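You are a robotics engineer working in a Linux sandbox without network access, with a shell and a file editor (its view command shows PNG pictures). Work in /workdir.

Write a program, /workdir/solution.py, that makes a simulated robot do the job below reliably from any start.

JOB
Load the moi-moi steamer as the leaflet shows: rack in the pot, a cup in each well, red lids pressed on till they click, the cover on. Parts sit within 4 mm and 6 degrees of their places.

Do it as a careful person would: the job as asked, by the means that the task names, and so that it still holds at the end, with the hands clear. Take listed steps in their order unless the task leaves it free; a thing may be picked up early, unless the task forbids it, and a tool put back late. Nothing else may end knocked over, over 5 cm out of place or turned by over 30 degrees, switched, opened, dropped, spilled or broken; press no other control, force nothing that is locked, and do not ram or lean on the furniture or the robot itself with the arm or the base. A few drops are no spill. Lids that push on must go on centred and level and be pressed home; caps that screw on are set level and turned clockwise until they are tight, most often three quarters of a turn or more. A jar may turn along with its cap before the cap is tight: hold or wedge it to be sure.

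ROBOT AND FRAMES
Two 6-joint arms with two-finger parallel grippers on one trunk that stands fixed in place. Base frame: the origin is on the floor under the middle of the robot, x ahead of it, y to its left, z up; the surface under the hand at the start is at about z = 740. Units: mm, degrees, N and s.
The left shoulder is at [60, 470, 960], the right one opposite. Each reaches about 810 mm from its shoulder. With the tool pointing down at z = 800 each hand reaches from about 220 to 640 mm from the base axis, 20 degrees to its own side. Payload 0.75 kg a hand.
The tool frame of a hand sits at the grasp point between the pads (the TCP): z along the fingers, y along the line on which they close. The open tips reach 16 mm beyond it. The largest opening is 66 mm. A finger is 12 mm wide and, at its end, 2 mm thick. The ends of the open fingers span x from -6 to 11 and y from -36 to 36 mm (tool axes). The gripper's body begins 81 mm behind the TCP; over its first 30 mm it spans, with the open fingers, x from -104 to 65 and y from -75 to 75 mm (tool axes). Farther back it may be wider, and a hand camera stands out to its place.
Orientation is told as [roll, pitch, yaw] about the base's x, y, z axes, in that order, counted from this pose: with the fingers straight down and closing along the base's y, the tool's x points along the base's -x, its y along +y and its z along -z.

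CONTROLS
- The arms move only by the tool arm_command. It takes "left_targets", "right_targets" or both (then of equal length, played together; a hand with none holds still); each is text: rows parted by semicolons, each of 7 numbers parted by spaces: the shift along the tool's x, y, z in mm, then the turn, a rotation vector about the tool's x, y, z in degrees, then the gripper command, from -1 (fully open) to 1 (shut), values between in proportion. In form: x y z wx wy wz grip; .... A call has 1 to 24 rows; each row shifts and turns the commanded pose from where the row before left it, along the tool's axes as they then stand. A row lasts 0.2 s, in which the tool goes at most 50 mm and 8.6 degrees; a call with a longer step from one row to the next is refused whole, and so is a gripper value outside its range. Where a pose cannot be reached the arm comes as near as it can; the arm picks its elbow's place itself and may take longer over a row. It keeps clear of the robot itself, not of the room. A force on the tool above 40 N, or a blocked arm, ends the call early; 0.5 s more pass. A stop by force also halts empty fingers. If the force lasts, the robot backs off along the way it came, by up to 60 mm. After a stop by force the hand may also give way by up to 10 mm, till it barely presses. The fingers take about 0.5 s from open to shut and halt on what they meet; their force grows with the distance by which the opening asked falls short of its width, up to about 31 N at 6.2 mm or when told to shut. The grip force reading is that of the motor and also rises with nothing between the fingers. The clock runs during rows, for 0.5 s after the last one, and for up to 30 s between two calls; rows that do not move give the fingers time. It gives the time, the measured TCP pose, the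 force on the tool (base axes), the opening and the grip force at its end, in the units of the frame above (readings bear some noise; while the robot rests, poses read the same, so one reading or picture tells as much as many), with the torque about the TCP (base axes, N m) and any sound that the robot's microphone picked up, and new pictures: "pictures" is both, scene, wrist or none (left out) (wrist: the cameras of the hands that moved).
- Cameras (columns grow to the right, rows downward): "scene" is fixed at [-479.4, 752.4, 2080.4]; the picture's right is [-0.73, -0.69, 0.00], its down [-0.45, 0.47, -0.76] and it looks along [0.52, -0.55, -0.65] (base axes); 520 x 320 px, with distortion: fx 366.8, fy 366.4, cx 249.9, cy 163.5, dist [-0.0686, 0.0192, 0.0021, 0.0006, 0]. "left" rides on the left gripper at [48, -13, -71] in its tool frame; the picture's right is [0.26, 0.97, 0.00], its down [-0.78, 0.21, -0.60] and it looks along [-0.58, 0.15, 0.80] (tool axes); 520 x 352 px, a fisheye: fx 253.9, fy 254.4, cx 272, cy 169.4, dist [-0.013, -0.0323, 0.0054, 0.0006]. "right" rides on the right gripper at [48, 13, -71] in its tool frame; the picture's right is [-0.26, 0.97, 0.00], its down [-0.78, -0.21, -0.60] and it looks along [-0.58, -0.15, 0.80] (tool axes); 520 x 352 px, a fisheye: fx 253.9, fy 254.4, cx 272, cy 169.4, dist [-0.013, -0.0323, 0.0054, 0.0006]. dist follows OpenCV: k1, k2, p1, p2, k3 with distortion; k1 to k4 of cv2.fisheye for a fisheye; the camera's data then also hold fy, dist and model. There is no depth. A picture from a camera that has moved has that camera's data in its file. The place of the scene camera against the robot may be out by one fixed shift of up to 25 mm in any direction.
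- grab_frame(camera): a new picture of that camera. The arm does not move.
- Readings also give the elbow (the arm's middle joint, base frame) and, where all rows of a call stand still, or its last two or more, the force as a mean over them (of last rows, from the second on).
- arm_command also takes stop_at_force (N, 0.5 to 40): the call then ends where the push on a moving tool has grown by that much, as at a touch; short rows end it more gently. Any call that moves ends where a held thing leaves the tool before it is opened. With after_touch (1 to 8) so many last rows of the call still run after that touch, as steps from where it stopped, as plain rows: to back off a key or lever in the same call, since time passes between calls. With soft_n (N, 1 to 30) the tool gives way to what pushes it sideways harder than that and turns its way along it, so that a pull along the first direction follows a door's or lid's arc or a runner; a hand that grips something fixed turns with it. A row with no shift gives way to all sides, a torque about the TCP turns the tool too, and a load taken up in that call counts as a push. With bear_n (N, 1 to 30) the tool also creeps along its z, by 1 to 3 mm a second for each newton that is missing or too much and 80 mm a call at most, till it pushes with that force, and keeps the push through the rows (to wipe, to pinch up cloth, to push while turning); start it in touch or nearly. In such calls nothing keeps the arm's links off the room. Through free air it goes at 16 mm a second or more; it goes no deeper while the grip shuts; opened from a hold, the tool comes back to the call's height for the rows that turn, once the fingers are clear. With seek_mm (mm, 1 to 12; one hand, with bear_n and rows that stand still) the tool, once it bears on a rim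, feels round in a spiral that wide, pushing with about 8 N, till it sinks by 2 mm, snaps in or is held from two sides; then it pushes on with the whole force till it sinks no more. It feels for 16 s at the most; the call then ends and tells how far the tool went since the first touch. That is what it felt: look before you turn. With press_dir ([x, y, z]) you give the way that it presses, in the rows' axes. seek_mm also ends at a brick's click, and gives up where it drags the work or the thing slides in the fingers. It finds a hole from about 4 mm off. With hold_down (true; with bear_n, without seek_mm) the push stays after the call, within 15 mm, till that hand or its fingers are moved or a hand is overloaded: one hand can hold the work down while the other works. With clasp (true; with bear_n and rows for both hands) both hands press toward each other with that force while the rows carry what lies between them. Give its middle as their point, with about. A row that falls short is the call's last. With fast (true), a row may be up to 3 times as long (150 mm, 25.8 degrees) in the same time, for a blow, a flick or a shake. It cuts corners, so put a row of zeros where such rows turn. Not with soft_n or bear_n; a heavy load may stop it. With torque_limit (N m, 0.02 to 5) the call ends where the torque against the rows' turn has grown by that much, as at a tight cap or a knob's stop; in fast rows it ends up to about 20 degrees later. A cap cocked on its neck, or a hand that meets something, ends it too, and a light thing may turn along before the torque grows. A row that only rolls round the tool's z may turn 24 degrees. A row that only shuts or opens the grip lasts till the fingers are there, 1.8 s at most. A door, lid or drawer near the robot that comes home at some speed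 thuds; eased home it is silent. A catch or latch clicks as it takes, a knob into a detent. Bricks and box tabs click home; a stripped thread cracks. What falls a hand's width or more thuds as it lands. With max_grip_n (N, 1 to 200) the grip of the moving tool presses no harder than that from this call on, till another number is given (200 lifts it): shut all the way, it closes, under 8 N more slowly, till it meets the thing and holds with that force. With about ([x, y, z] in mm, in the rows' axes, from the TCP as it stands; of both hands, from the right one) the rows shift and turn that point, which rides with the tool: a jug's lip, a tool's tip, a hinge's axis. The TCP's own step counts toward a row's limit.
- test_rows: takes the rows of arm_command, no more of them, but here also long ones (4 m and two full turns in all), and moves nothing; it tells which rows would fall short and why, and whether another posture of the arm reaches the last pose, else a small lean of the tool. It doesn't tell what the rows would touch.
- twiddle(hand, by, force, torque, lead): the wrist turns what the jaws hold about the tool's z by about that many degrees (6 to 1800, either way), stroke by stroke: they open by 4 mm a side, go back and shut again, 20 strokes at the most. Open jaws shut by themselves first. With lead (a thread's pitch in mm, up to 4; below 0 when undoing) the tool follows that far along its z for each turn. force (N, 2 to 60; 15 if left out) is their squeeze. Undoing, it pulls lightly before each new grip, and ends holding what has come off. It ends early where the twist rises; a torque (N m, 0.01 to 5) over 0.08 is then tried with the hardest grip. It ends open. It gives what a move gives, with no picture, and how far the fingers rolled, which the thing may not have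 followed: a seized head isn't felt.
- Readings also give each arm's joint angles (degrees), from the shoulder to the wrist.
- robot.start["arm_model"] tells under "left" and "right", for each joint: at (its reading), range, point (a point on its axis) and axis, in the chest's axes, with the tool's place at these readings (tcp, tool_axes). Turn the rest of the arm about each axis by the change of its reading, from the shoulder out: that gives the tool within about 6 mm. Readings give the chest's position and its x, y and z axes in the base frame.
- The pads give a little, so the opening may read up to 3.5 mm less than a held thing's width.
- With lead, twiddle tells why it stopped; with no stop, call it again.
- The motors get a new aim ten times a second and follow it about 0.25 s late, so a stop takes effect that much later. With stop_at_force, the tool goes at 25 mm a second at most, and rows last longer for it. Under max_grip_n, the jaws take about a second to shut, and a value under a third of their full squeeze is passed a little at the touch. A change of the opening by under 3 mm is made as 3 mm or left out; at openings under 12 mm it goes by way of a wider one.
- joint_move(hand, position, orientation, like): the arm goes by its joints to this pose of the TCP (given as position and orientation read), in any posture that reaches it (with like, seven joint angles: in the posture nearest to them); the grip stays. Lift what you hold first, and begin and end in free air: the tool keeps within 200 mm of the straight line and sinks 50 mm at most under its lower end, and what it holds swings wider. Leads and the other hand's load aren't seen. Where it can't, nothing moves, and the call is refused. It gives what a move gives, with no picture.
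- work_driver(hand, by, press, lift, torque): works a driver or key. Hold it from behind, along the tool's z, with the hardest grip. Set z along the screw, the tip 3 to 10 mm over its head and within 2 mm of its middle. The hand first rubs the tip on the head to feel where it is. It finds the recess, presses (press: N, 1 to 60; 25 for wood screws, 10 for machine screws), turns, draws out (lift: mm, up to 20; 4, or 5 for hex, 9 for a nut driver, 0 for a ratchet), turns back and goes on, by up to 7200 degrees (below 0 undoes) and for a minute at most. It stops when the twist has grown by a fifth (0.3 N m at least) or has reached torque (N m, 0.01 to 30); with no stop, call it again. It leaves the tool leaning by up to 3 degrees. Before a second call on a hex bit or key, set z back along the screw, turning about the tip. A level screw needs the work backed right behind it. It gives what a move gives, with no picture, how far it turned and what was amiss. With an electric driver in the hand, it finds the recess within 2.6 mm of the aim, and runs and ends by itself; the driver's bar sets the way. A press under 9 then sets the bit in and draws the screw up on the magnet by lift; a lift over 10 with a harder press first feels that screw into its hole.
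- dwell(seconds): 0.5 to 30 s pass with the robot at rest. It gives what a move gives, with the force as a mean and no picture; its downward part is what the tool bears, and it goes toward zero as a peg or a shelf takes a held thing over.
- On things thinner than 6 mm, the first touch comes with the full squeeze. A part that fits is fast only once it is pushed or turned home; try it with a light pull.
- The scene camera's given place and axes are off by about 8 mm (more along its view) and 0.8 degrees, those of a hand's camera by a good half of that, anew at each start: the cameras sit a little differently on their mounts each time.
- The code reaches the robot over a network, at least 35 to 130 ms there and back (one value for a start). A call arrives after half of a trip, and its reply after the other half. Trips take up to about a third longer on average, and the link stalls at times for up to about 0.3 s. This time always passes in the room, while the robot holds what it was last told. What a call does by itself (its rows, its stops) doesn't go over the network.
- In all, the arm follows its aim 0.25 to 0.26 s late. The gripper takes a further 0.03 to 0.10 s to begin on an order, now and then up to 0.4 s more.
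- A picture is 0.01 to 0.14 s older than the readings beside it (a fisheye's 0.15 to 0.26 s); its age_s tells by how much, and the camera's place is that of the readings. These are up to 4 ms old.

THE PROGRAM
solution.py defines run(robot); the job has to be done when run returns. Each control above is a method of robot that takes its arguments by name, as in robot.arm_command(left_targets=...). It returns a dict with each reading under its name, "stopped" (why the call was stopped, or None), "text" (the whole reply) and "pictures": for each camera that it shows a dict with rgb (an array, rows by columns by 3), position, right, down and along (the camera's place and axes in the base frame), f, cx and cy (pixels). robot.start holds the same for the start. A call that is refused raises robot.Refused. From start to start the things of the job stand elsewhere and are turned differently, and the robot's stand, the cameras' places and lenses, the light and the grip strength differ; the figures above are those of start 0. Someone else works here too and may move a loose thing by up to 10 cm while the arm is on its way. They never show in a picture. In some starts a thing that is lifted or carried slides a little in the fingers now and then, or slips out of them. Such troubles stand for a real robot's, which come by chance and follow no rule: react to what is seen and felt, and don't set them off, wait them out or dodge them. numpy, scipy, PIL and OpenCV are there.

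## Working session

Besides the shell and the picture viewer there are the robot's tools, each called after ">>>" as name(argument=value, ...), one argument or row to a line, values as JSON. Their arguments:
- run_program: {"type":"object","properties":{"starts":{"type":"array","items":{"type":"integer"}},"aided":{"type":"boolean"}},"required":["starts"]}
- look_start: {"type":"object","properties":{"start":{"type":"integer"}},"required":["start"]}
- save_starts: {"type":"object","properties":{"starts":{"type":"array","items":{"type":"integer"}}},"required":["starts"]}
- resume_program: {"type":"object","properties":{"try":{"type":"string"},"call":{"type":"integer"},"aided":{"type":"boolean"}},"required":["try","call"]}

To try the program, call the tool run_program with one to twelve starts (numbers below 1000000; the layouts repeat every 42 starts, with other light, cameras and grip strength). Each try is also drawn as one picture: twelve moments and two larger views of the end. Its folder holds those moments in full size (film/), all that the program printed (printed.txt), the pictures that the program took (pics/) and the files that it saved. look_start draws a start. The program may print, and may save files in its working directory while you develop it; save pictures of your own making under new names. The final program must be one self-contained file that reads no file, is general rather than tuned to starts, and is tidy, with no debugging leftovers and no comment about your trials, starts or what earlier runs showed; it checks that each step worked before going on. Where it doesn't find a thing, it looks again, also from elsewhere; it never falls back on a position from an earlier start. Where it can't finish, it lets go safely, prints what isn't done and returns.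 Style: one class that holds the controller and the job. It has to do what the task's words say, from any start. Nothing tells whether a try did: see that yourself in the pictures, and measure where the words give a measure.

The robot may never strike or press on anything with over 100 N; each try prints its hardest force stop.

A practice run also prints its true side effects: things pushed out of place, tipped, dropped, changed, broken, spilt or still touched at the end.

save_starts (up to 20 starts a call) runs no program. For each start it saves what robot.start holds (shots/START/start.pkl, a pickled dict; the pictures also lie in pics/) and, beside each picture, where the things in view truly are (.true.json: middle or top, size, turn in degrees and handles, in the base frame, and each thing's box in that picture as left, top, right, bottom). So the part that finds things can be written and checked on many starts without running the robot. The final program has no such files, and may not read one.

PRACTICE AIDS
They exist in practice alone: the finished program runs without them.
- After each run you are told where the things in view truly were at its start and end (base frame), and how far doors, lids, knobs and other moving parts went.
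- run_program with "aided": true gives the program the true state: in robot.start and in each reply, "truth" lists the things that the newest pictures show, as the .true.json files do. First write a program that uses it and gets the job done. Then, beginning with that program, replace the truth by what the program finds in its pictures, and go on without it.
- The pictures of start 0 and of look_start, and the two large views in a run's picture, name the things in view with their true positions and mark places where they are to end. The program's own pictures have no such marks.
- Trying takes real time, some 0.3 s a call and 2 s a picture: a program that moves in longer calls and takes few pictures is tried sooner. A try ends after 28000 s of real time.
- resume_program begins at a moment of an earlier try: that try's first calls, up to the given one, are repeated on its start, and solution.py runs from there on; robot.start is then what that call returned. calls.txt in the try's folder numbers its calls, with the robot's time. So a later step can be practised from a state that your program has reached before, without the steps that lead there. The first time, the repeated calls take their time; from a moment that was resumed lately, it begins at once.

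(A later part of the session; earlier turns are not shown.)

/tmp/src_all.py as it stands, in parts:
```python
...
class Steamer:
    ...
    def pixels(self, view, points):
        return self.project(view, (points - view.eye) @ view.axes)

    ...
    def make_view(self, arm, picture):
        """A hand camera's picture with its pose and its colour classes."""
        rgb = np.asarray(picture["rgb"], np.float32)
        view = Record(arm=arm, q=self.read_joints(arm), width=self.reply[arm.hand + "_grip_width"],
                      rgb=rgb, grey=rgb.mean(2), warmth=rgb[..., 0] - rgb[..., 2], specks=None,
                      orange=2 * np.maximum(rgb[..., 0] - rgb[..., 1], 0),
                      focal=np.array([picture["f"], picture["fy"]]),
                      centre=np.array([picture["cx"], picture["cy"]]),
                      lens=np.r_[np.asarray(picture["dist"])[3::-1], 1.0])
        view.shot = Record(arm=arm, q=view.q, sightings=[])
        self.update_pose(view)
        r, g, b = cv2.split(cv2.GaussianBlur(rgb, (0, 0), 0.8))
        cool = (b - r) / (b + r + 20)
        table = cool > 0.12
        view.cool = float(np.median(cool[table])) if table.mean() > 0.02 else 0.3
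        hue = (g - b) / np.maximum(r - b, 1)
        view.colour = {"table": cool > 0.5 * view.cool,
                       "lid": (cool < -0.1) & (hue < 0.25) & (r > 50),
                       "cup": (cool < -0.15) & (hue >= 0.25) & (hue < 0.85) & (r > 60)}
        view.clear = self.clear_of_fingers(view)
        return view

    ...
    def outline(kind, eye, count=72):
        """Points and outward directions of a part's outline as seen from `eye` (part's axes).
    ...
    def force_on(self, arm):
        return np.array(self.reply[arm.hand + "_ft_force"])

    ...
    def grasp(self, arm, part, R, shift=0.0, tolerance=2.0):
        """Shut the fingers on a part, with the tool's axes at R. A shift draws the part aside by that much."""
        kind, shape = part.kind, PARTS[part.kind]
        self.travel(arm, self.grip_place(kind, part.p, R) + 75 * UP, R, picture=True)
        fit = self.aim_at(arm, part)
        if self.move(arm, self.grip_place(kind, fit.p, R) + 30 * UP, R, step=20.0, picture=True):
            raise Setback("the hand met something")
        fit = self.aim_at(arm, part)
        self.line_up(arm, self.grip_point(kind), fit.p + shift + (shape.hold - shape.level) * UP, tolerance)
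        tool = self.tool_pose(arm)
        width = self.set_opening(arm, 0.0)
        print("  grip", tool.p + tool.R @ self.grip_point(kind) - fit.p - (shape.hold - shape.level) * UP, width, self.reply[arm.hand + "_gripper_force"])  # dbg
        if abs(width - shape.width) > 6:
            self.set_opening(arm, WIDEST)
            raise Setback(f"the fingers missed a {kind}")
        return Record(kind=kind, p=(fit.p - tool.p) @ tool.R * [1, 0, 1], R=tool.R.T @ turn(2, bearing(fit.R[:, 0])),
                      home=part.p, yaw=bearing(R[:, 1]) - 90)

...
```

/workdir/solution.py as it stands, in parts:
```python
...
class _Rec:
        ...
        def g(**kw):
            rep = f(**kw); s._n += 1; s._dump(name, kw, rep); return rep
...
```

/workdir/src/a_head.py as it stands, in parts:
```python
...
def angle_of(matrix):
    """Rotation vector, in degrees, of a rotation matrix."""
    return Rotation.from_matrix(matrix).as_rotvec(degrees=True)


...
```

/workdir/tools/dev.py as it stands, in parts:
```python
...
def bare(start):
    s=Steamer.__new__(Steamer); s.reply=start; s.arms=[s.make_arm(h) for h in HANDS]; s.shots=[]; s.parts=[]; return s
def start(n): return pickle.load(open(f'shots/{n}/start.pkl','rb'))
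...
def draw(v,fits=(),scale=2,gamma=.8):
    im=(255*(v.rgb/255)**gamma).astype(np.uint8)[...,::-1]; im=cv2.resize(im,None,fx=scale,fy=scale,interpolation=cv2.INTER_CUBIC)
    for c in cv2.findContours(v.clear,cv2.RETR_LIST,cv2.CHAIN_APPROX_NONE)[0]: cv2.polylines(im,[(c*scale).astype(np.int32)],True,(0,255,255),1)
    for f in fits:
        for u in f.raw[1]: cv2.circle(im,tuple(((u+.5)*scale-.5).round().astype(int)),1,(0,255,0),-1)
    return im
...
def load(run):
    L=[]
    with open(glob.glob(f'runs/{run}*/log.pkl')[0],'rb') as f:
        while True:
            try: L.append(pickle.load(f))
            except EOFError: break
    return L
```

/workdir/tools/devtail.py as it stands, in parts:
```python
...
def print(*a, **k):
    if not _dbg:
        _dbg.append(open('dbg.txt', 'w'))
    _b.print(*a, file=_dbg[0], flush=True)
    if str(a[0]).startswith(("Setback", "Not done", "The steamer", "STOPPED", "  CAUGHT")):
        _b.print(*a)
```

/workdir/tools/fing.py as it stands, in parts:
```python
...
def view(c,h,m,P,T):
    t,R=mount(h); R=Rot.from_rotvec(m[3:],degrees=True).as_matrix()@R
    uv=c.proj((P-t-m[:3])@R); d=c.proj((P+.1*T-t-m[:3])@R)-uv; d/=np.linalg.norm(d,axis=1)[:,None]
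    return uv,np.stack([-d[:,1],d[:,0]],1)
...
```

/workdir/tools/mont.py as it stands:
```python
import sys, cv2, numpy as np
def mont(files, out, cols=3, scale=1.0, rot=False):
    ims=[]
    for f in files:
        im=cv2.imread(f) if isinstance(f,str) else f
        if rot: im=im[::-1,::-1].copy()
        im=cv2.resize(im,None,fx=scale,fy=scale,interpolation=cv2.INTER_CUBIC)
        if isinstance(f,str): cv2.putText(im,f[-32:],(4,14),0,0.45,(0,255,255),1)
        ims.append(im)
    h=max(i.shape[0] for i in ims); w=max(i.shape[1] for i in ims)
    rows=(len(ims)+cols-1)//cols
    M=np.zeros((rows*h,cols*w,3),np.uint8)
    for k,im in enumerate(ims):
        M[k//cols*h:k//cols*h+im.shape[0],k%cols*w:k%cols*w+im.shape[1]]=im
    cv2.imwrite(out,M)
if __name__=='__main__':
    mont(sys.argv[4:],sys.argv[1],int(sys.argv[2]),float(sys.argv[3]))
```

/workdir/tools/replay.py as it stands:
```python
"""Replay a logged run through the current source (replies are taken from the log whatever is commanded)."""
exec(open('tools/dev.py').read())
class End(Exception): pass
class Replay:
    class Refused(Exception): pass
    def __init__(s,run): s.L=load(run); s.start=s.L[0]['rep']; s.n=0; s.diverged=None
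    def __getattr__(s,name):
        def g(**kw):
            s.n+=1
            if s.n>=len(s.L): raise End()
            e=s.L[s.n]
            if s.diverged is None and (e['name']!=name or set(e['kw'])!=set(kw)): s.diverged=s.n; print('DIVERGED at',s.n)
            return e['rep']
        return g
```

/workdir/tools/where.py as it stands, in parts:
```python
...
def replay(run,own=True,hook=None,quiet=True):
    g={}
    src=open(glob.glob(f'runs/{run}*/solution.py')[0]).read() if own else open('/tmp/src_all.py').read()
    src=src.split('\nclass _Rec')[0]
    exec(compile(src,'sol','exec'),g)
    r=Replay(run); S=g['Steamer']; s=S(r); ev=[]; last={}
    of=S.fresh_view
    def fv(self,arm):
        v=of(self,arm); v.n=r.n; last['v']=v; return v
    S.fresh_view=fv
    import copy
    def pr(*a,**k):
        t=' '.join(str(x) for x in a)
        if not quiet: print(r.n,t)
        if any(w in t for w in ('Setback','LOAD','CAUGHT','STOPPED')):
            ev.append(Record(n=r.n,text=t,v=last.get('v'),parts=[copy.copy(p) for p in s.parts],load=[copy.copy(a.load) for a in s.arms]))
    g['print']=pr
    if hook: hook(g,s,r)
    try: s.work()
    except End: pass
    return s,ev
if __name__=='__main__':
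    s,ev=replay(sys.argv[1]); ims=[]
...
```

```bash
cd /workdir; cat > tools/t26.py <<'EOF'
exec(open('tools/dev.py').read())
for run in ('024_start2','024_start11'):
    L=load(run)
    print(np.array(L[0]['rep']['arm_model']['right']['range']))
    k=0
    for i,e in enumerate(L):
        if 'out of reach' in e['rep'].get('text','') and e['name']=='arm_command':
            for j in (i-2,i-1,i):
                r=L[j]['rep']; print(j,r.get('right_joint angles'),r.get('right_position'),r.get('right_orientation'),r.get('right_elbow'))
            print(e['kw']); k+=1
            if k>1: break
EOF
python3 tools/t26.py
```

```text
[[-175.  175.]
 [-104.   70.]
 [   0.    0.]
 [   2.  178.]
 [-175.  175.]
 [-105.  126.]
 [-175.  175.]]
505 [-4.8, 6.1, 0.0, 153.9, 20.1, 3.5, -20.9] [310.0, -486.7, 778.7] [1.0, -16.7, -4.0] [151.0, -478.1, 1252.2]
506 [-4.7, 8.2, 0.0, 153.9, 35.7, 1.3, -36.0] [311.6, -488.2, 771.9] [0.7, -16.9, -4.4] [161.0, -478.3, 1248.0]
507 [-4.8, 8.9, 0.0, 153.9, 40.1, 1.3, -40.0] [309.0, -488.1, 768.5] [0.9, -16.2, -5.0] [165.2, -479.2, 1247.0]
{'right_targets': '1.6806 0.5190 1.8368 -0.3210 0.1974 0.1710 -1.0000;1.5281 -1.0203 3.2748 -0.0223 -0.0855 0.3053 -1.0000;0.5860 -1.8595 1.6480 0.3720 -0.1072 0.1487 -1.0000;0.2262 -0.7585 0.4999 0.1694 -0.0199 0.0435 -1.0000'}
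540 [-5.0, 9.1, 0.0, 154.0, 39.6, 1.2, -39.8] [307.4, -488.9, 767.8] [0.7, -16.0, -4.9] [166.0, -479.0, 1246.8]
541 [-5.0, 10.3, 0.0, 154.0, 40.9, 0.5, -40.5] [305.5, -490.3, 762.8] [0.5, -15.3, -5.5] [172.0, -479.9, 1245.0]
542 [-5.0, 10.3, 0.0, 154.0, 41.2, 0.5, -40.8] [305.6, -490.3, 762.9] [0.5, -15.3, -5.5] [172.0, -479.9, 1245.0]
{'right_targets': '-3.4789 4.1729 -11.5487 0.2741 0.4683 -0.1134 -1.0000;-3.9536 1.5893 -10.4638 -0.3130 -0.4478 -0.3445 -1.0000;-11.3195 1.6952 -11.1050 -0.3147 -1.2847 -0.3561 -1.0000;-4.2413 1.6772 -10.6293 -0.3122 -0.4432 -0.3427 -1.0000;-2.1607 0.8604 -5.3002 -0.1571 -0.2211 -0.1711 -1.0000;0.0000 0.0000 0.0000 0.0000 0.0000 0.0000 -1.0000;0.0000 0.0000 0.0000 0.0000 0.0000 0.0000 -1.0000'}
[[-175.  175.]
 [-104.   70.]
 [   0.    0.]
 [   2.  178.]
 [-175.  175.]
 [-105.  126.]
 [-175.  175.]]
377 [0.3, 11.2, 0.0, 153.7, 66.7, 2.1, -78.1] [304.1, -462.1, 759.5] [-1.0, -14.4, 12.1] [176.9, -469.0, 1243.0]
378 [0.3, 11.2, 0.0, 153.7, 74.5, 2.1, -85.9] [305.0, -461.5, 759.8] [-0.9, -14.7, 12.1] [176.9, -469.0, 1243.0]
379 [0.3, 11.1, 0.0, 153.7, 74.0, 2.2, -85.8] [305.2, -461.1, 760.2] [-0.9, -14.8, 12.5] [176.0, -468.8, 1242.8]
{'right_targets': '-4.9711 0.1036 -9.5936 -0.0224 -0.4384 0.3471 1.0000;-3.1920 0.0106 -9.5297 -0.0421 -0.2157 0.0128 1.0000;-10.3138 -1.4044 -10.1632 0.1331 -1.0183 -0.0186 1.0000;-1.6475 -0.0311 -4.8504 -0.0112 -0.0952 0.0061 1.0000;0.0000 0.0000 0.0000 0.0000 0.0000 0.0000 1.0000;0.0000 0.0000 0.0000 0.0000 0.0000 0.0000 1.0000', 'pictures': 'wrist'}
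378 [0.3, 11.2, 0.0, 153.7, 74.5, 2.1, -85.9] [305.0, -461.5, 759.8] [-0.9, -14.7, 12.1] [176.9, -469.0, 1243.0]
379 [0.3, 11.1, 0.0, 153.7, 74.0, 2.2, -85.8] [305.2, -461.1, 760.2] [-0.9, -14.8, 12.5] [176.0, -468.8, 1242.8]
380 [0.4, 10.4, 0.0, 153.7, 71.9, 2.4, -83.5] [306.8, -460.6, 763.0] [-0.9, -15.3, 12.4] [173.0, -469.1, 1243.9]
{'right_targets': '-11.5600 -0.8697 -20.6517 0.3917 -1.4744 0.0977 1.0000;-9.1443 -1.5273 -33.4240 0.2688 -0.0861 0.1703 1.0000;-9.1277 -1.7130 -33.3956 0.2866 -0.0764 0.1671 1.0000;-9.1388 -1.8681 -33.3552 0.2919 -0.0739 0.1647 1.0000;-4.5832 -1.0102 -16.6578 0.1475 -0.0362 0.0817 1.0000'}
```

```bash
cd /workdir; python3 tools/where.py 024_start4; grep -B30 -A3 "Setback: the hand met" runs/024_start4/dbg.txt | tail -24
```

```text
98 STOPPED stopped in row 4 (left hand): the held thing left the tool; the commanded pose is now the me 97
98 Setback: the arm was stopped on its way 97
101 Setback: a rack slipped from the fingers 101
209 STOPPED stopped in row 5 (left hand): the held thing left the tool; the commanded pose is now the me 208
209 Setback: the arm was stopped on its way 208
211 Setback: a cup slipped from the fingers 211
349 Setback: the hand met something 338
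352   LOAD not fitted 48.2 352
353   LOAD not fitted 48.2 353
369   CAUGHT 353
371   LOAD not fitted 48.2 371
372   LOAD not fitted 48.2 372
388   CAUGHT 372
390   LOAD not fitted 48.2 390
391   LOAD not fitted 48.2 391
407   CAUGHT 391
409   LOAD not fitted 48.2 409
410   LOAD not fitted 48.2 410
425   CAUGHT 410
426 Setback: a cup does not go into its place 410
      miss [ 1.03 -0.11 20.73] [-5.3 -0.3  2.1]
      miss [-0.38 -0.05 12.9 ] [-1.8  0.2  2.4]
      miss [-1.28  0.07  3.54] [-10.8  -1.4   1.8]
      miss [-1.58  0.46 -1.37] [-18.5  -1.    2.7]
  grip [-1.58  0.46 -1.37] 52.9 32.8
  load [ 0.67 -0.01 -0.38] [-0.12  0.5   0.  ] 0.91 0.98 True 52.9
  load [-0.24  0.01  0.49] [-0.08 -0.14 -0.  ] 0.93 1.0 True 52.9
  load [-0.05 -0.06  0.19] [-0.03  0.06 -0.  ] 0.93 1.0 True 52.9
  seen [0. 0. 0.] []
      miss [ 0.07  1.45 25.07] [ 1.4 -0.7  1.7]
      miss [-0.71 -1.12 15.78] [-0.7  0.   1.5]
      miss [ 0.05 -2.    6.72] [ 0.1 -1.   2.3]
      miss [1.6  1.22 2.37] [-0.7 -0.6  3.5]
      miss [2.19 0.39 2.65] [2.2 0.3 5.1]
      miss [2.67 0.36 2.42] [1.2 0.7 8.5]
      miss [2.96 0.57 2.18] [ 3.1  1.3 10.3]
      miss [2.69 0.47 2.28] [6.8 1.  8.4]
      miss [2.48 0.37 2.26] [7.  1.7 9.9]
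      miss [2.11 0.2  2.19] [ 8.3  1.2 10.1]
      miss [1.89 0.04 2.24] [ 7.5  1.6 12. ]
Setback: the hand met something
  LOAD not fitted 48.2
  LOAD not fitted 48.2
  seen [0. 0. 0.] []
```

View /workdir/view/a.png

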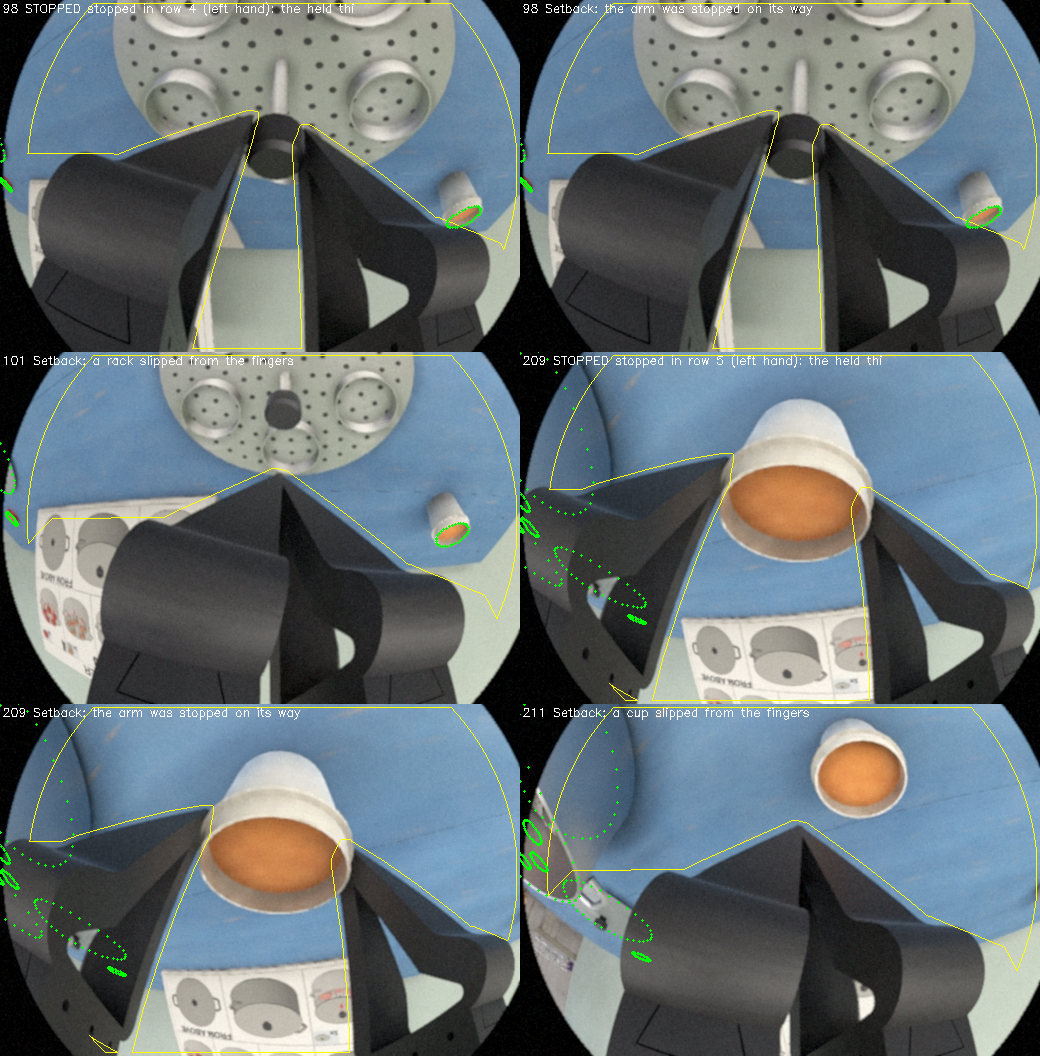

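```bash
cd /workdir; cat > tools/t27.py <<'EOF'
exec(open('tools/dev.py').read())
L=load(sys.argv[1]); a,b=int(sys.argv[2]),int(sys.argv[3]); h=sys.argv[4]
ims=[]
for i in range(a,b):
    e=L[i]; r=e['rep']
    if e['name']!='arm_command': continue
    tr=[(t['name'],t.get('middle')) for t in (r.get('truth') or [])] if isinstance(r.get('truth'),list) else r.get('truth')
    print(i,r['time_s'],r.get(h+'_position'),r.get(h+'_orientation'),r.get(h+'_ft_force'),r.get(h+'_grip_width'),r.get(h+'_gripper_force'),r.get('heard'),r['stopped'])
    if h in (r.get('pictures') or {}):
        im=np.asarray(r['pictures'][h]['rgb'])[...,::-1].copy(); cv2.putText(im,str(i),(2,14),0,.5,(255,255,255)); ims.append(im)
        if len(sys.argv)>5: print('    ',r.get('truth'))
ims=ims[:6]
while len(ims)%2: ims.append(ims[0]*0)
cv2.imwrite('view/b.png',np.vstack([np.hstack(ims[i:i+2]) for i in range(0,len(ims),2)]))
EOF
python3 tools/t27.py 024_start4 332 356 left
```

```text
332 622.2 [745.8, 499.7, 788.6] [-3.4, -28.4, 3.0] [-18.5, -1.0, 2.7] 65.5 0.0 None None
333 623.6 [746.1, 500.1, 788.7] [-3.3, -28.4, 3.1] [-2.4, 0.0, 1.4] 52.9 32.8 None None
334 625.4 [743.3, 500.0, 814.8] [-3.4, -27.9, 3.0] [-0.2, -0.6, -5.4] 52.9 32.9 None None
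335 627.1 [729.4, 498.5, 933.9] [-3.5, -27.9, 2.7] [-0.2, 0.3, -5.4] 52.9 33.2 None None
336 628.6 [585.7, 499.0, 939.3] [-3.2, -29.8, 3.9] [8.4, -0.4, -1.7] 52.9 32.9 None None
337 630.4 [587.1, 500.8, 861.8] [-2.9, -30.1, 4.4] [1.4, -1.1, 2.8] 52.9 32.7 None None
338 632.3 [585.8, 504.4, 824.6] [-2.3, -28.7, 3.9] [1.4, -0.7, 1.7] 52.9 33.4 None None
339 633.7 [585.0, 502.0, 815.3] [-2.4, -28.3, 3.7] [-0.7, 0.0, 1.5] 52.9 32.7 None None
340 635.1 [585.8, 501.3, 806.3] [-2.7, -28.3, 4.1] [0.1, -1.0, 2.3] 52.9 32.9 None None
341 637.0 [587.3, 504.7, 801.9] [-2.4, -28.8, 4.2] [-0.7, -0.6, 3.5] 48.2 32.7 None None
342 638.3 [587.9, 503.9, 802.2] [-2.5, -29.0, 4.1] [2.2, 0.3, 5.1] 48.2 32.4 None None
343 639.7 [588.4, 504.0, 801.9] [-2.5, -29.5, 4.3] [1.2, 0.7, 8.5] 48.2 32.8 None None
344 641.1 [588.7, 504.4, 801.6] [-2.5, -30.1, 4.4] [3.1, 1.3, 10.3] 48.2 32.6 None None
345 642.5 [588.4, 504.4, 801.7] [-2.5, -30.5, 4.5] [6.8, 1.0, 8.4] 48.2 32.2 None None
346 643.8 [588.2, 504.4, 801.7] [-2.5, -30.9, 4.4] [7.0, 1.7, 9.9] 48.2 32.8 None None
347 645.2 [587.8, 504.4, 801.6] [-2.6, -31.3, 4.4] [8.3, 1.2, 10.1] 48.2 32.6 None None
348 646.6 [587.6, 504.4, 801.6] [-2.6, -31.7, 4.5] [7.5, 1.6, 12.0] 48.2 32.1 None None
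349 647.9 [587.5, 504.5, 801.4] [-2.6, -32.1, 4.6] [6.3, 1.0, 14.6] 48.2 32.8 None None
350 649.7 [585.7, 499.4, 927.6] [-3.4, -31.8, 4.3] [0.2, 1.2, -5.5] 48.2 33.1 None None
351 651.5 [734.1, 496.0, 925.2] [-3.3, -28.0, 2.7] [-16.2, -1.3, -2.7] 48.2 32.8 None None
352 653.0 [744.4, 497.6, 848.6] [-3.5, -27.8, 3.0] [-4.7, -0.5, 1.1] 48.2 32.6 None None
353 654.7 [746.5, 499.3, 824.1] [-2.9, -28.9, 2.8] [5.7, 0.2, 1.1] 48.2 32.4 None None
354 656.1 [747.1, 499.7, 819.3] [-2.9, -29.2, 2.8] [2.3, -0.3, 2.4] 48.2 32.1 None None
355 657.5 [744.8, 499.0, 807.8] [-2.9, -29.0, 3.0] [5.9, 0.7, 1.2] 48.2 32.4 None None
```

View /workdir/view/b.png

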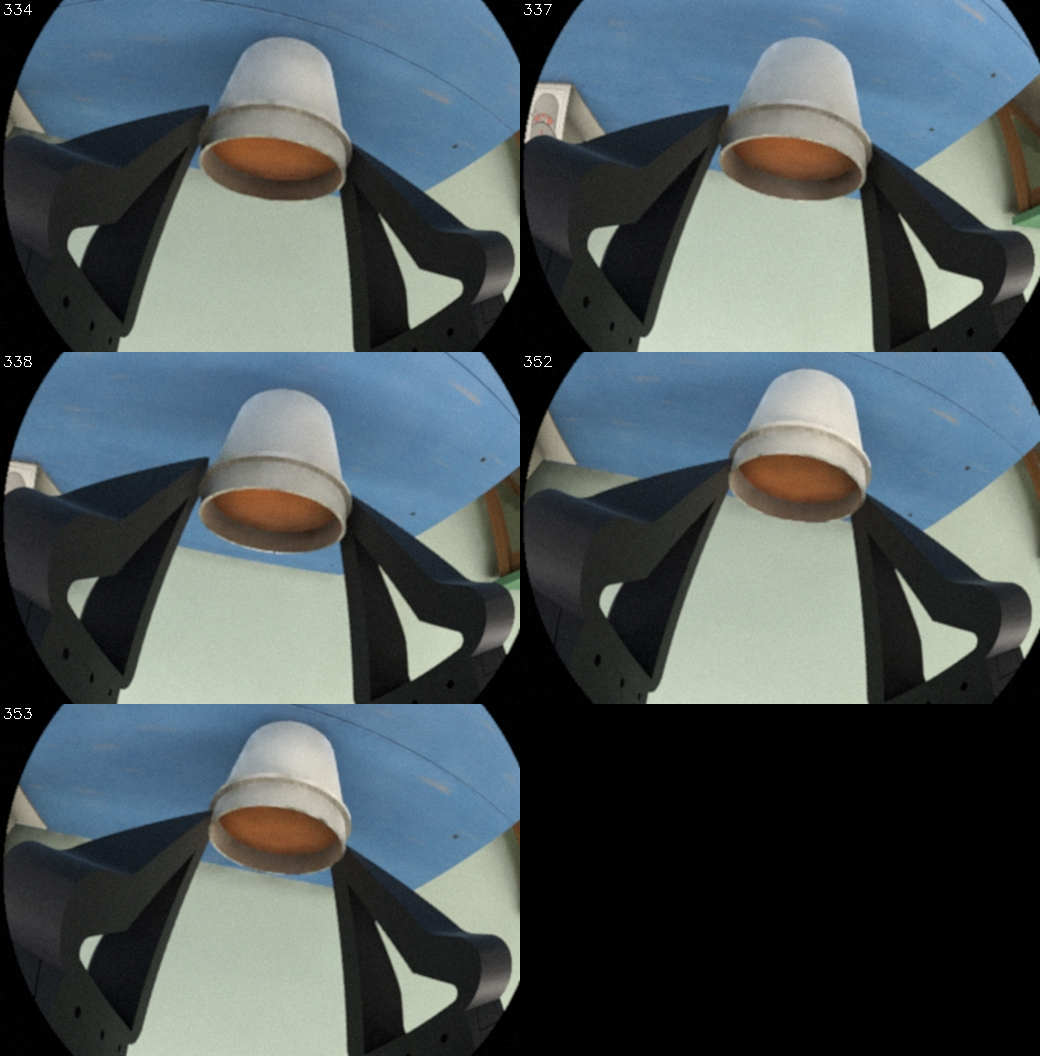

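```bash
cd /workdir; python3 - <<'EOF'
exec(open('tools/dev.py').read())
L=load('024_start4')
for i in (338,352,353,371):
    r=L[i]['rep']
    print(i,r['left_position'],r['left_orientation'])
    for t in r['truth']: 
        if 'cup' in str(t) : print('   ',t)
for i in (97,98,99,208,209,210):
    r=L[i]['rep']; print(i,r['time_s'],r['left_position'],r['left_grip_width'],r.get('heard'),r['stopped'],L[i]['kw'])
EOF
```

```text
338 [585.8, 504.4, 824.6] [-2.3, -28.7, 3.9]
    {'name': 'moi-moi cup', 'centre': [355.0, -70.0, 785.0], 'size': [54.0, 54.0, 50.0], 'yaw': -121.0, 'tilt': 0, 'foot_top_z': [760.0, 810.0]}
    {'name': 'moi-moi cup', 'centre': [379.0, 2.0, 785.0], 'size': [54.0, 54.0, 50.0], 'yaw': -63.0, 'tilt': 0, 'foot_top_z': [760.0, 810.0]}
    {'name': 'moi-moi cup', 'centre': [281.0, -71.0, 785.0], 'size': [54.0, 54.0, 50.0], 'yaw': -45.0, 'tilt': 0, 'foot_top_z': [760.0, 810.0]}
    {'name': 'moi-moi cup', 'centre': [316.0, 48.0, 785.0], 'size': [54.0, 54.0, 50.0], 'yaw': -147.0, 'tilt': 0, 'foot_top_z': [760.0, 810.0]}
    {'name': 'moi-moi cup', 'centre': [589.0, 498.0, 801.0], 'size': [54.0, 54.0, 50.0], 'yaw': 16.0, 'tilt': 0, 'foot_top_z': [776.0, 827.0]}
    {'name': 'red cup lid', 'centre': [354.0, -308.0, 746.0], 'size': [56.0, 56.0, 12.0], 'yaw': -103.0, 'tilt': 0, 'foot_top_z': [740.0, 752.0]}
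    {'name': 'red cup lid', 'centre': [317.0, -213.0, 746.0], 'size': [56.0, 56.0, 12.0], 'yaw': -95.0, 'tilt': 0, 'foot_top_z': [740.0, 752.0]}
    {'name': 'red cup lid', 'centre': [217.0, -200.0, 746.0], 'size': [56.0, 56.0, 12.0], 'yaw': 115.0, 'tilt': 0, 'foot_top_z': [740.0, 752.0]}
    {'name': 'red cup lid', 'centre': [309.0, -401.0, 746.0], 'size': [56.0, 56.0, 12.0], 'yaw': 163.0, 'tilt': 0, 'foot_top_z': [740.0, 752.0]}
    {'name': 'red cup lid', 'centre': [740.0, -433.0, 746.0], 'size': [56.0, 56.0, 12.0], 'yaw': 119.0, 'tilt': 0, 'foot_top_z': [740.0, 752.0]}
352 [744.4, 497.6, 848.6] [-3.5, -27.8, 3.0]
    {'name': 'moi-moi cup', 'centre': [355.0, -70.0, 785.0], 'size': [54.0, 54.0, 50.0], 'yaw': -121.0, 'tilt': 0, 'foot_top_z': [760.0, 810.0]}
    {'name': 'moi-moi cup', 'centre': [379.0, 2.0, 785.0], 'size': [54.0, 54.0, 50.0], 'yaw': -63.0, 'tilt': 0, 'foot_top_z': [760.0, 810.0]}
    {'name': 'moi-moi cup', 'centre': [281.0, -71.0, 785.0], 'size': [54.0, 54.0, 50.0], 'yaw': -45.0, 'tilt': 0, 'foot_top_z': [760.0, 810.0]}
    {'name': 'moi-moi cup', 'centre': [316.0, 48.0, 785.0], 'size': [54.0, 54.0, 50.0], 'yaw': -147.0, 'tilt': 0, 'foot_top_z': [760.0, 810.0]}
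    {'name': 'moi-moi cup', 'centre': [745.0, 494.0, 812.0], 'size': [54.0, 54.0, 50.0], 'yaw': 13.0, 'tilt': 4, 'foot_top_z': [784.0, 839.0]}
    {'name': 'red cup lid', 'centre': [354.0, -308.0, 746.0], 'size': [56.0, 56.0, 12.0], 'yaw': -103.0, 'tilt': 0, 'foot_top_z': [740.0, 752.0]}
    {'name': 'red cup lid', 'centre': [317.0, -213.0, 746.0], 'size': [56.0, 56.0, 12.0], 'yaw': -95.0, 'tilt': 0, 'foot_top_z': [740.0, 752.0]}
    {'name': 'red cup lid', 'centre': [217.0, -200.0, 746.0], 'size': [56.0, 56.0, 12.0], 'yaw': 115.0, 'tilt': 0, 'foot_top_z': [740.0, 752.0]}
    {'name': 'red cup lid', 'centre': [309.0, -401.0, 746.0], 'size': [56.0, 56.0, 12.0], 'yaw': 163.0, 'tilt': 0, 'foot_top_z': [740.0, 752.0]}
    {'name': 'red cup lid', 'centre': [740.0, -433.0, 746.0], 'size': [56.0, 56.0, 12.0], 'yaw': 119.0, 'tilt': 0, 'foot_top_z': [740.0, 752.0]}
353 [746.5, 499.3, 824.1] [-2.9, -28.9, 2.8]
    {'name': 'moi-moi cup', 'centre': [355.0, -70.0, 785.0], 'size': [54.0, 54.0, 50.0], 'yaw': -121.0, 'tilt': 0, 'foot_top_z': [760.0, 810.0]}
    {'name': 'moi-moi cup', 'centre': [379.0, 2.0, 785.0], 'size': [54.0, 54.0, 50.0], 'yaw': -63.0, 'tilt': 0, 'foot_top_z': [760.0, 810.0]}
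    {'name': 'moi-moi cup', 'centre': [281.0, -71.0, 785.0], 'size': [54.0, 54.0, 50.0], 'yaw': -45.0, 'tilt': 0, 'foot_top_z': [760.0, 810.0]}
    {'name': 'moi-moi cup', 'centre': [316.0, 48.0, 785.0], 'size': [54.0, 54.0, 50.0], 'yaw': -147.0, 'tilt': 0, 'foot_top_z': [760.0, 810.0]}
    {'name': 'moi-moi cup', 'centre': [748.0, 495.0, 787.0], 'size': [54.0, 54.0, 50.0], 'yaw': 13.0, 'tilt': 3, 'foot_top_z': [760.0, 814.0]}
    {'name': 'red cup lid', 'centre': [354.0, -308.0, 746.0], 'size': [56.0, 56.0, 12.0], 'yaw': -103.0, 'tilt': 0, 'foot_top_z': [740.0, 752.0]}
    {'name': 'red cup lid', 'centre': [317.0, -213.0, 746.0], 'size': [56.0, 56.0, 12.0], 'yaw': -95.0, 'tilt': 0, 'foot_top_z': [740.0, 752.0]}
    {'name': 'red cup lid', 'centre': [217.0, -200.0, 746.0], 'size': [56.0, 56.0, 12.0], 'yaw': 115.0, 'tilt': 0, 'foot_top_z': [740.0, 752.0]}
    {'name': 'red cup lid', 'centre': [309.0, -401.0, 746.0], 'size': [56.0, 56.0, 12.0], 'yaw': 163.0, 'tilt': 0, 'foot_top_z': [740.0, 752.0]}
    {'name': 'red cup lid', 'centre': [740.0, -433.0, 746.0], 'size': [56.0, 56.0, 12.0], 'yaw': 119.0, 'tilt': 0, 'foot_top_z': [740.0, 752.0]}
371 [744.7, 497.5, 856.6] [-3.3, -28.7, 3.4]
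    {'name': 'moi-moi cup', 'centre': [355.0, -70.0, 785.0], 'size': [54.0, 54.0, 50.0], 'yaw': -121.0, 'tilt': 0, 'foot_top_z': [760.0, 810.0]}
    {'name': 'moi-moi cup', 'centre': [379.0, 2.0, 785.0], 'size': [54.0, 54.0, 50.0], 'yaw': -63.0, 'tilt': 0, 'foot_top_z': [760.0, 810.0]}
    {'name': 'moi-moi cup', 'centre': [281.0, -71.0, 785.0], 'size': [54.0, 54.0, 50.0], 'yaw': -45.0, 'tilt': 0, 'foot_top_z': [760.0, 810.0]}
    {'name': 'moi-moi cup', 'centre': [316.0, 48.0, 785.0], 'size': [54.0, 54.0, 50.0], 'yaw': -147.0, 'tilt': 0, 'foot_top_z': [760.0, 810.0]}
    {'name': 'moi-moi cup', 'centre': [745.0, 494.0, 820.0], 'size': [54.0, 54.0, 50.0], 'yaw': 13.0, 'tilt': 6, 'foot_top_z': [791.0, 849.0]}
    {'name': 'red cup lid', 'centre': [354.0, -308.0, 746.0], 'size': [56.0, 56.0, 12.0], 'yaw': -103.0, 'tilt': 0, 'foot_top_z': [740.0, 752.0]}
    {'name': 'red cup lid', 'centre': [317.0, -213.0, 746.0], 'size': [56.0, 56.0, 12.0], 'yaw': -95.0, 'tilt': 0, 'foot_top_z': [740.0, 752.0]}
    {'name': 'red cup lid', 'centre': [217.0, -200.0, 746.0], 'size': [56.0, 56.0, 12.0], 'yaw': 115.0, 'tilt': 0, 'foot_top_z': [740.0, 752.0]}
    {'name': 'red cup lid', 'centre': [309.0, -401.0, 746.0], 'size': [56.0, 56.0, 12.0], 'yaw': 163.0, 'tilt': 0, 'foot_top_z': [740.0, 752.0]}
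    {'name': 'red cup lid', 'centre': [740.0, -433.0, 746.0], 'size': [56.0, 56.0, 12.0], 'yaw': 119.0, 'tilt': 0, 'foot_top_z': [740.0, 752.0]}
97 189.5 [590.0, 302.0, 846.3] 19.3 None None {'left_targets': '-12.7955 -1.8664 -20.2689 -0.4524 -1.9024 0.2942 1.0000;-2.7411 -0.6371 -9.6012 0.0448 0.0032 -0.4476 1.0000;-2.7344 -0.6659 -9.6009 0.0448 0.0034 0.0525 1.0000;-1.3668 -0.3354 -4.8003 0.0224 0.0017 0.0263 1.0000;0.0000 0.0000 0.0000 0.0000 0.0000 0.0000 1.0000;0.0000 0.0000 0.0000 0.0000 0.0000 0.0000 1.0000', 'pictures': 'wrist'}
98 191.4 [591.4, 300.2, 937.7] 0.0 None stopped in row 4 (left hand): the held thing left the tool; the commanded pose is now the measured one {'left_targets': '-3.8404 -0.9261 -14.5735 0.0581 0.0046 0.1033 1.0000;-7.6739 -1.8673 -29.1448 0.1161 0.0093 0.2072 1.0000;-7.6651 -1.8975 -29.1397 0.1158 0.0096 0.2079 1.0000;-7.6556 -1.9271 -29.1333 0.1154 0.0098 0.2087 1.0000;-3.8242 -0.9782 -14.5635 0.0576 0.0050 0.1047 1.0000'}
99 192.3 [590.2, 300.1, 965.4] 0.0 None None {'left_targets': '-12.2197 -5.4834 -39.9063 0.2413 -1.4492 0.3028 1.0000'}
208 397.5 [447.2, 198.7, 817.7] 53.1 None None {'left_targets': '-13.7609 0.5102 -17.0588 0.0330 -1.6821 -0.2939 1.0000;-2.6928 -0.6733 -9.6372 0.0634 -0.0005 0.0394 1.0000;-2.6921 -0.6822 -9.6367 0.0634 -0.0004 0.0395 1.0000;-1.3459 -0.3455 -4.8180 0.0317 -0.0002 0.0198 1.0000;0.0000 0.0000 0.0000 0.0000 0.0000 0.0000 1.0000;0.0000 0.0000 0.0000 0.0000 0.0000 0.0000 1.0000', 'pictures': 'wrist'}
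209 399.6 [443.9, 199.3, 931.5] 0.0 None stopped in row 5 (left hand): the held thing left the tool; the commanded pose is now the measured one {'left_targets': '-3.6342 -0.9817 -13.6738 0.0817 0.0002 0.0799 1.0000;-7.2631 -1.9921 -27.3448 0.1633 0.0008 0.1603 1.0000;-7.2580 -2.0490 -27.3383 0.1631 0.0012 0.1609 1.0000;-7.2531 -2.1053 -27.3304 0.1627 0.0017 0.1615 1.0000;-3.6254 -1.0807 -13.6611 0.0812 0.0010 0.0809 1.0000'}
210 400.4 [443.9, 196.0, 930.8] 0.0 None None {'left_targets': '-5.5576 -4.1599 2.7399 0.0441 -0.6133 0.0299 1.0000'}
```

```bash
cd /workdir; cat > tools/slides.py <<'EOF'
import sys,re,glob,numpy as np
for f in sorted(sum([glob.glob(f'runs/{a}*/dbg.txt') for a in sys.argv[1:]],[])):
    last=''
    for n,l in enumerate(open(f)):
        if l.startswith(('fetch','aside','centre')): last=l[:12]
        m=re.match(r'  load \[(.*?)\] \[(.*?)\] (.*)',l)
        if m:
            a=np.array(m[1].split(),float); b=np.array(m[2].split(),float)
            if np.linalg.norm(a)>2.5 or np.linalg.norm(b)>2.5: print(f[5:-8],n,last,l.strip())
        if 'LOAD' in l or 'left the tool' in l or 'CAUGHT' in l: print(f[5:-8],n,last,l.strip()[:70])
EOF
python3 tools/slides.py 024; grep -v "miss \[\|drag \[" runs/024_start12/dbg.txt | cut -c1-220 | tail -32
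```

```text
024_start0 422 fetch cover  LOAD not fitted 31.2
024_start1 11 aside cup [3 load [-0.62 -0.13  2.47] [-0.35  0.76  0.  ] 0.88 0.98 True 52.4
024_start1 21 aside cup [3 CAUGHT
024_start1 22 aside cup [3 load [ 1.16 -0.04  5.49] [-1.67  1.34  0.01] 0.9 1.0 True 52.4
024_start1 80 fetch rack [ load [-2.43  0.36 -2.02] [ 0.09 -0.64  0.05] 0.4 0.97 False 19.4
024_start1 116 fetch cup [  load [1.   0.03 3.66] [-0.1  -0.09  0.  ] 0.81 1.0 True 52.4
024_start1 231 fetch cup [3 CAUGHT
024_start1 232 fetch cup [3 load [-0.59  0.04  0.11] [-1.48  2.5  -0.03] 0.9 1.0 True 52.4
024_start10 76 fetch cup [2 load [-0.03 -0.12  2.44] [ 2.73 -1.43 -0.03] 0.55 0.75 True 53.2
024_start10 77 fetch cup [2 load [-0.5  -0.09  2.82] [ 2.82 -0.53 -0.04] 0.64 0.8 True 53.2
024_start11 46 fetch rack [ load [-2.99 -0.4  -1.87] [-0.25 -0.1   0.02] 0.44 0.97 False 19.2
024_start11 76 fetch cup [3 load [0.29 0.91 1.28] [ 1.28 -3.38 -0.  ] 0.53 0.8 True 53.3
024_start12 148 fetch cup [4 LOAD not fitted 52.6
024_start12 214 fetch cup [4 STOPPED stopped in row 5 (left hand): the held thing left the tool; th
024_start4 69 fetch rack [ STOPPED stopped in row 4 (left hand): the held thing left the tool; th
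024_start4 148 fetch cup [4 STOPPED stopped in row 5 (left hand): the held thing left the tool; th
024_start4 256 aside cup [7 LOAD not fitted 48.2
024_start4 257 aside cup [7 LOAD not fitted 48.2
024_start4 276 aside cup [7 CAUGHT
024_start4 277 aside cup [7 LOAD not fitted 48.2
024_start4 278 aside cup [7 LOAD not fitted 48.2
024_start4 297 aside cup [7 CAUGHT
024_start4 298 aside cup [7 LOAD not fitted 48.2
024_start4 299 aside cup [7 LOAD not fitted 48.2
024_start4 318 aside cup [7 CAUGHT
024_start4 319 aside cup [7 LOAD not fitted 48.2
024_start4 320 aside cup [7 LOAD not fitted 48.2
024_start4 338 aside cup [7 CAUGHT
024_start6 158 fetch cup [2 load [1.11 0.03 2.92] [ 0.39 -0.34 -0.01] 0.84 1.0 True 52.5
024_start7 400 fetch cover  LOAD not fitted 31.1
024_start8 395 fetch lid [  LOAD not fitted 54.7
024_start8 431 fetch cover  load [0.96 1.11 4.42] [ 0.04  0.47 -0.01] 0.21 1.0 True 31.3
024_start9 33 aside cup [3 STOPPED stopped in row 3 (left hand): the held thing left the tool; th
024_start9 64 fetch rack [ load [ 1.81 -0.02  6.67] [-0.05  0.16 -1.05] 0.38 0.96 False 19.2
024_start9 92 fetch cup [3 LOAD not fitted 52.7
024_start9 93 fetch cup [3 LOAD not fitted 52.7
024_start9 198 fetch cup [3 load [ 1.23 -0.    3.85] [-0.51 -0.11  0.  ] 0.87 0.98 True 52.4
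024_start9 222 fetch cup [6 load [ 0.17 -0.33  2.42] [ 1.84 -3.32 -0.02] 0.52 0.78 True 53.0
024_start9 250 fetch lid [  load [ 0.25 -0.29  2.47] [ 2.97 -2.18  0.03] 0.65 0.98 True 54.6
  grip [-0.    0.17 -0.08] 52.9 29.5
  load [-0.03  0.39 -0.18] [ 0.07 -0.04 -0.  ] 0.88 1.0 True 52.9
  load [ 0.14 -0.04 -0.11] [0.08 0.11 0.  ] 0.83 1.0 True 53.0
  load [-0.04  0.01  0.11] [-0.06 -0.08 -0.  ] 0.85 1.0 True 53.0
  seen [ 0.14  0.11 -0.05] ['pot', 'rack', 'cup']
   down [ 0.78 -0.21  0.84] [ 0.4  0.9 11.8]
  noted [ 0.62 -0.99  0.28] 0.9 0.3
fetch cup [518.72 199.05 790.09] [381.6    6.32 809.11] left 15 -30.0 368.6027609951316
  aim [-0.3   0.03  0.59] 0.97 0.2 3
  aim [-0.41  0.16  0.49] 0.95 0.1 2
  grip [0.78 0.58 0.51] 53.2 30.3
  load [-0.1   0.39 -0.05] [-0.01 -0.07  0.  ] 0.88 1.0 True 53.2
  load [-0.17 -0.07  0.08] [0.11 0.98 0.01] 0.83 1.0 True 52.6
  load [-0.16  0.03  0.22] [ 0.16 -0.24 -0.  ] 0.83 1.0 True 52.6
  seen [ 0.11  0.02 -0.05] ['pot', 'rack']
   down [ 0.57 -0.36  1.12] [-1.5  2.2  8.6]
  noted [ 0.54 -0.22  0.08] 0.98 0.2
fetch cup [423.5  270.2  790.06] [328.9   59.8  809.13] left 15 -30.0 436.6027609951316
  aim [-0.48  0.37  0.65] 0.97 0.2 3
  aim [-0.49  0.4   0.08] 0.97 0.2 3
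  grip [ 0.24 -0.28 -0.26] 53.0 29.5
STOPPED stopped in row 5 (left hand): the held thing left the tool; the commanded pose is now the measured one []
Setback: a cup slipped from the fingers
survey cup(603,264) cup(423,270) lid(669,154) lid(363,-234) lid(671,-513) lid(419,-443) cup(277,-28) lid(452,-209) cover(618,-317)
Setback: the pot was not found
survey cup(603,264) cup(423,270) lid(669,154) lid(452,-209) lid(363,-234) lid(670,-513) lid(419,-443) cup(277,-27) cover(618,-317)
Setback: the pot was not found
survey cup(603,264) cup(423,270) lid(670,155) lid(452,-209) lid(364,-234) lid(670,-513) lid(419,-442) cup(277,-27) cover(618,-317)
Setback: the pot was not found
survey cup(603,264) cup(423,270) lid(669,154) lid(363,-234) lid(670,-513) lid(419,-442) cup(277,-28) lid(452,-209) cover(618,-317)
Setback: the pot was not found
Not done: the rack is not in the pot; well 1 has no cup; well 2 has no cup; well 3 has no cup; well 4 has no cup; well 5 has no cup; no lid has clicked onto cup 1; no lid has clicked onto cup 2; no lid has clicked onto c
```

View /workdir/runs/024_start12/film.png

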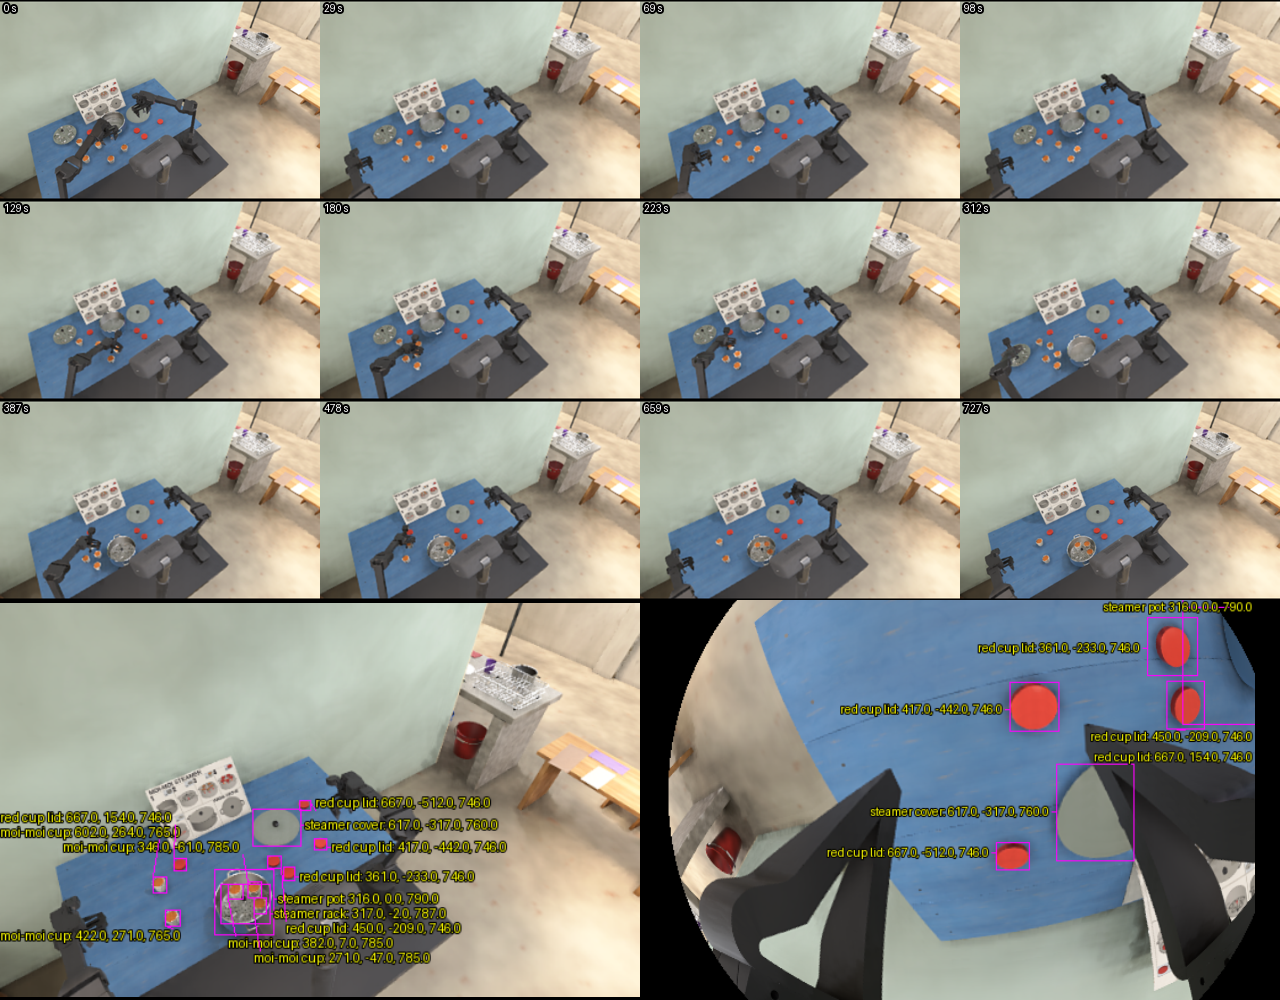

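```bash
cd /workdir; cat > tools/loads.py <<'EOF'
"""collect all check_load situations of these runs -> /tmp/loads_RUN.pkl"""
exec(open('tools/where.py').read().split("if __name__")[0])
import copy
def collect(run):
    out=[]
    def hook(g,s,r):
        S=g['Steamer']; o=S.check_load
        def cl(self,view,*a,**k):
            before=copy.copy(view.arm.load); rec=dict(run=run,n=r.n,kind=before.kind,p=before.p.copy(),R=before.R.copy(),
                v={k:v for k,v in vars(view).items() if k not in('arm','shot','tool','grey','warmth','orange','specks')},tool=(view.tool.p,view.tool.R),
                truth=r.L[r.n]['rep'].get('truth'),mount=view.arm.mount,hand=view.arm.hand)
            rec['v']['rgb']=view.rgb.astype(np.uint8)
            out.append(rec)
            res=o(self,view,*a,**k)
            rec['after']=(view.arm.load.p.copy(),view.arm.load.R.copy())
            return res
        S.check_load=cl
    try: replay(run,hook=hook)
    except Exception as e: print('exc',repr(e))
    pickle.dump(out,open(f'/tmp/loads_{run}.pkl','wb')); print(run,len(out))
for run in sys.argv[1:]: collect(run)
EOF
sed -i "s#glob.glob(f'runs/{run}\*/log.pkl')\[0\]#(glob.glob(f'runs/{run}/log.pkl') or glob.glob(f'runs/{run}*/log.pkl'))[0]#" tools/dev.py
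sed -i "s#glob.glob(f'runs/{run}\*/solution.py')\[0\]#(glob.glob(f'runs/{run}/solution.py') or glob.glob(f'runs/{run}*/solution.py'))[0]#" tools/where.py
export OMP_NUM_THREADS=1 OPENBLAS_NUM_THREADS=1
time (python3 tools/loads.py 024_start{0,1,2,3,4,6} & python3 tools/loads.py 024_start{7,8,9,10,11,12}; wait); df -h /tmp /workdir; du -sh runs
```

```text
024_start0 48
024_start1 46
exc Setback('the arm was stopped on its way')
024_start2 37
024_start3 42
024_start4 36
024_start6 42
024_start7 45
024_start8 45
024_start9 42
024_start10 39
024_start11 42
024_start12 25
Filesystem      Size  Used Avail Use% Mounted on
/dev/vda        252G  4.5G   77G   6% /
/dev/vda        252G  4.5G   77G   6% /
2.3G	runs
real	1m53.725s
user	3m37.289s
sys	0m3.081s
```

```bash
cd /workdir; cat > tools/t28.py <<'EOF'
exec(open('tools/dev.py').read())
def mkview(rec):
    v=Record(**rec['v']); v.rgb=v.rgb.astype(np.float32); r=v.rgb
    v.grey=r.mean(2); v.warmth=r[...,0]-r[...,2]; v.orange=2*np.maximum(r[...,0]-r[...,1],0); v.specks=None
    v.tool=Record(p=rec['tool'][0],R=rec['tool'][1]); return v
def allrecs(pat='/tmp/loads_*.pkl'):
    for f in sorted(glob.glob(pat)):
        for rec in pickle.load(open(f,'rb')): yield rec
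s=bare(start(0))
if __name__=='__main__':
    ims=[]
    for rec in allrecs():
        if 'after' not in rec: continue
        same=np.array_equal(rec['p'],rec['after'][0])
        big=np.linalg.norm(angle_of(rec['R'].T@rec['after'][1]))>2.7
        if (same or big) and not (rec['run']=='024_start4' and rec['n']>352):
            v=mkview(rec); im=draw(v,scale=1)
            p=v.tool.p+v.tool.R@rec['p']; R=v.tool.R@rec['R']
            pts,_=s.outline(rec['kind'],(v.eye-p)@R)
            for u in s.pixels(v,p+pts@R.T): cv2.circle(im,tuple(u.round().astype(int).tolist()),1,(0,255,0),-1)
            cv2.putText(im,f"{rec['run']} {rec['n']} {same}",(2,12),0,.5,(255,255,255)); ims.append(im)
    print(len(ims))
    while len(ims)%3: ims.append(ims[0]*0)
    cv2.imwrite('view/a.png',np.vstack([np.hstack(ims[i:i+3]) for i in range(0,len(ims),3)]))
EOF
python3 tools/t28.py
```

```text
13
```

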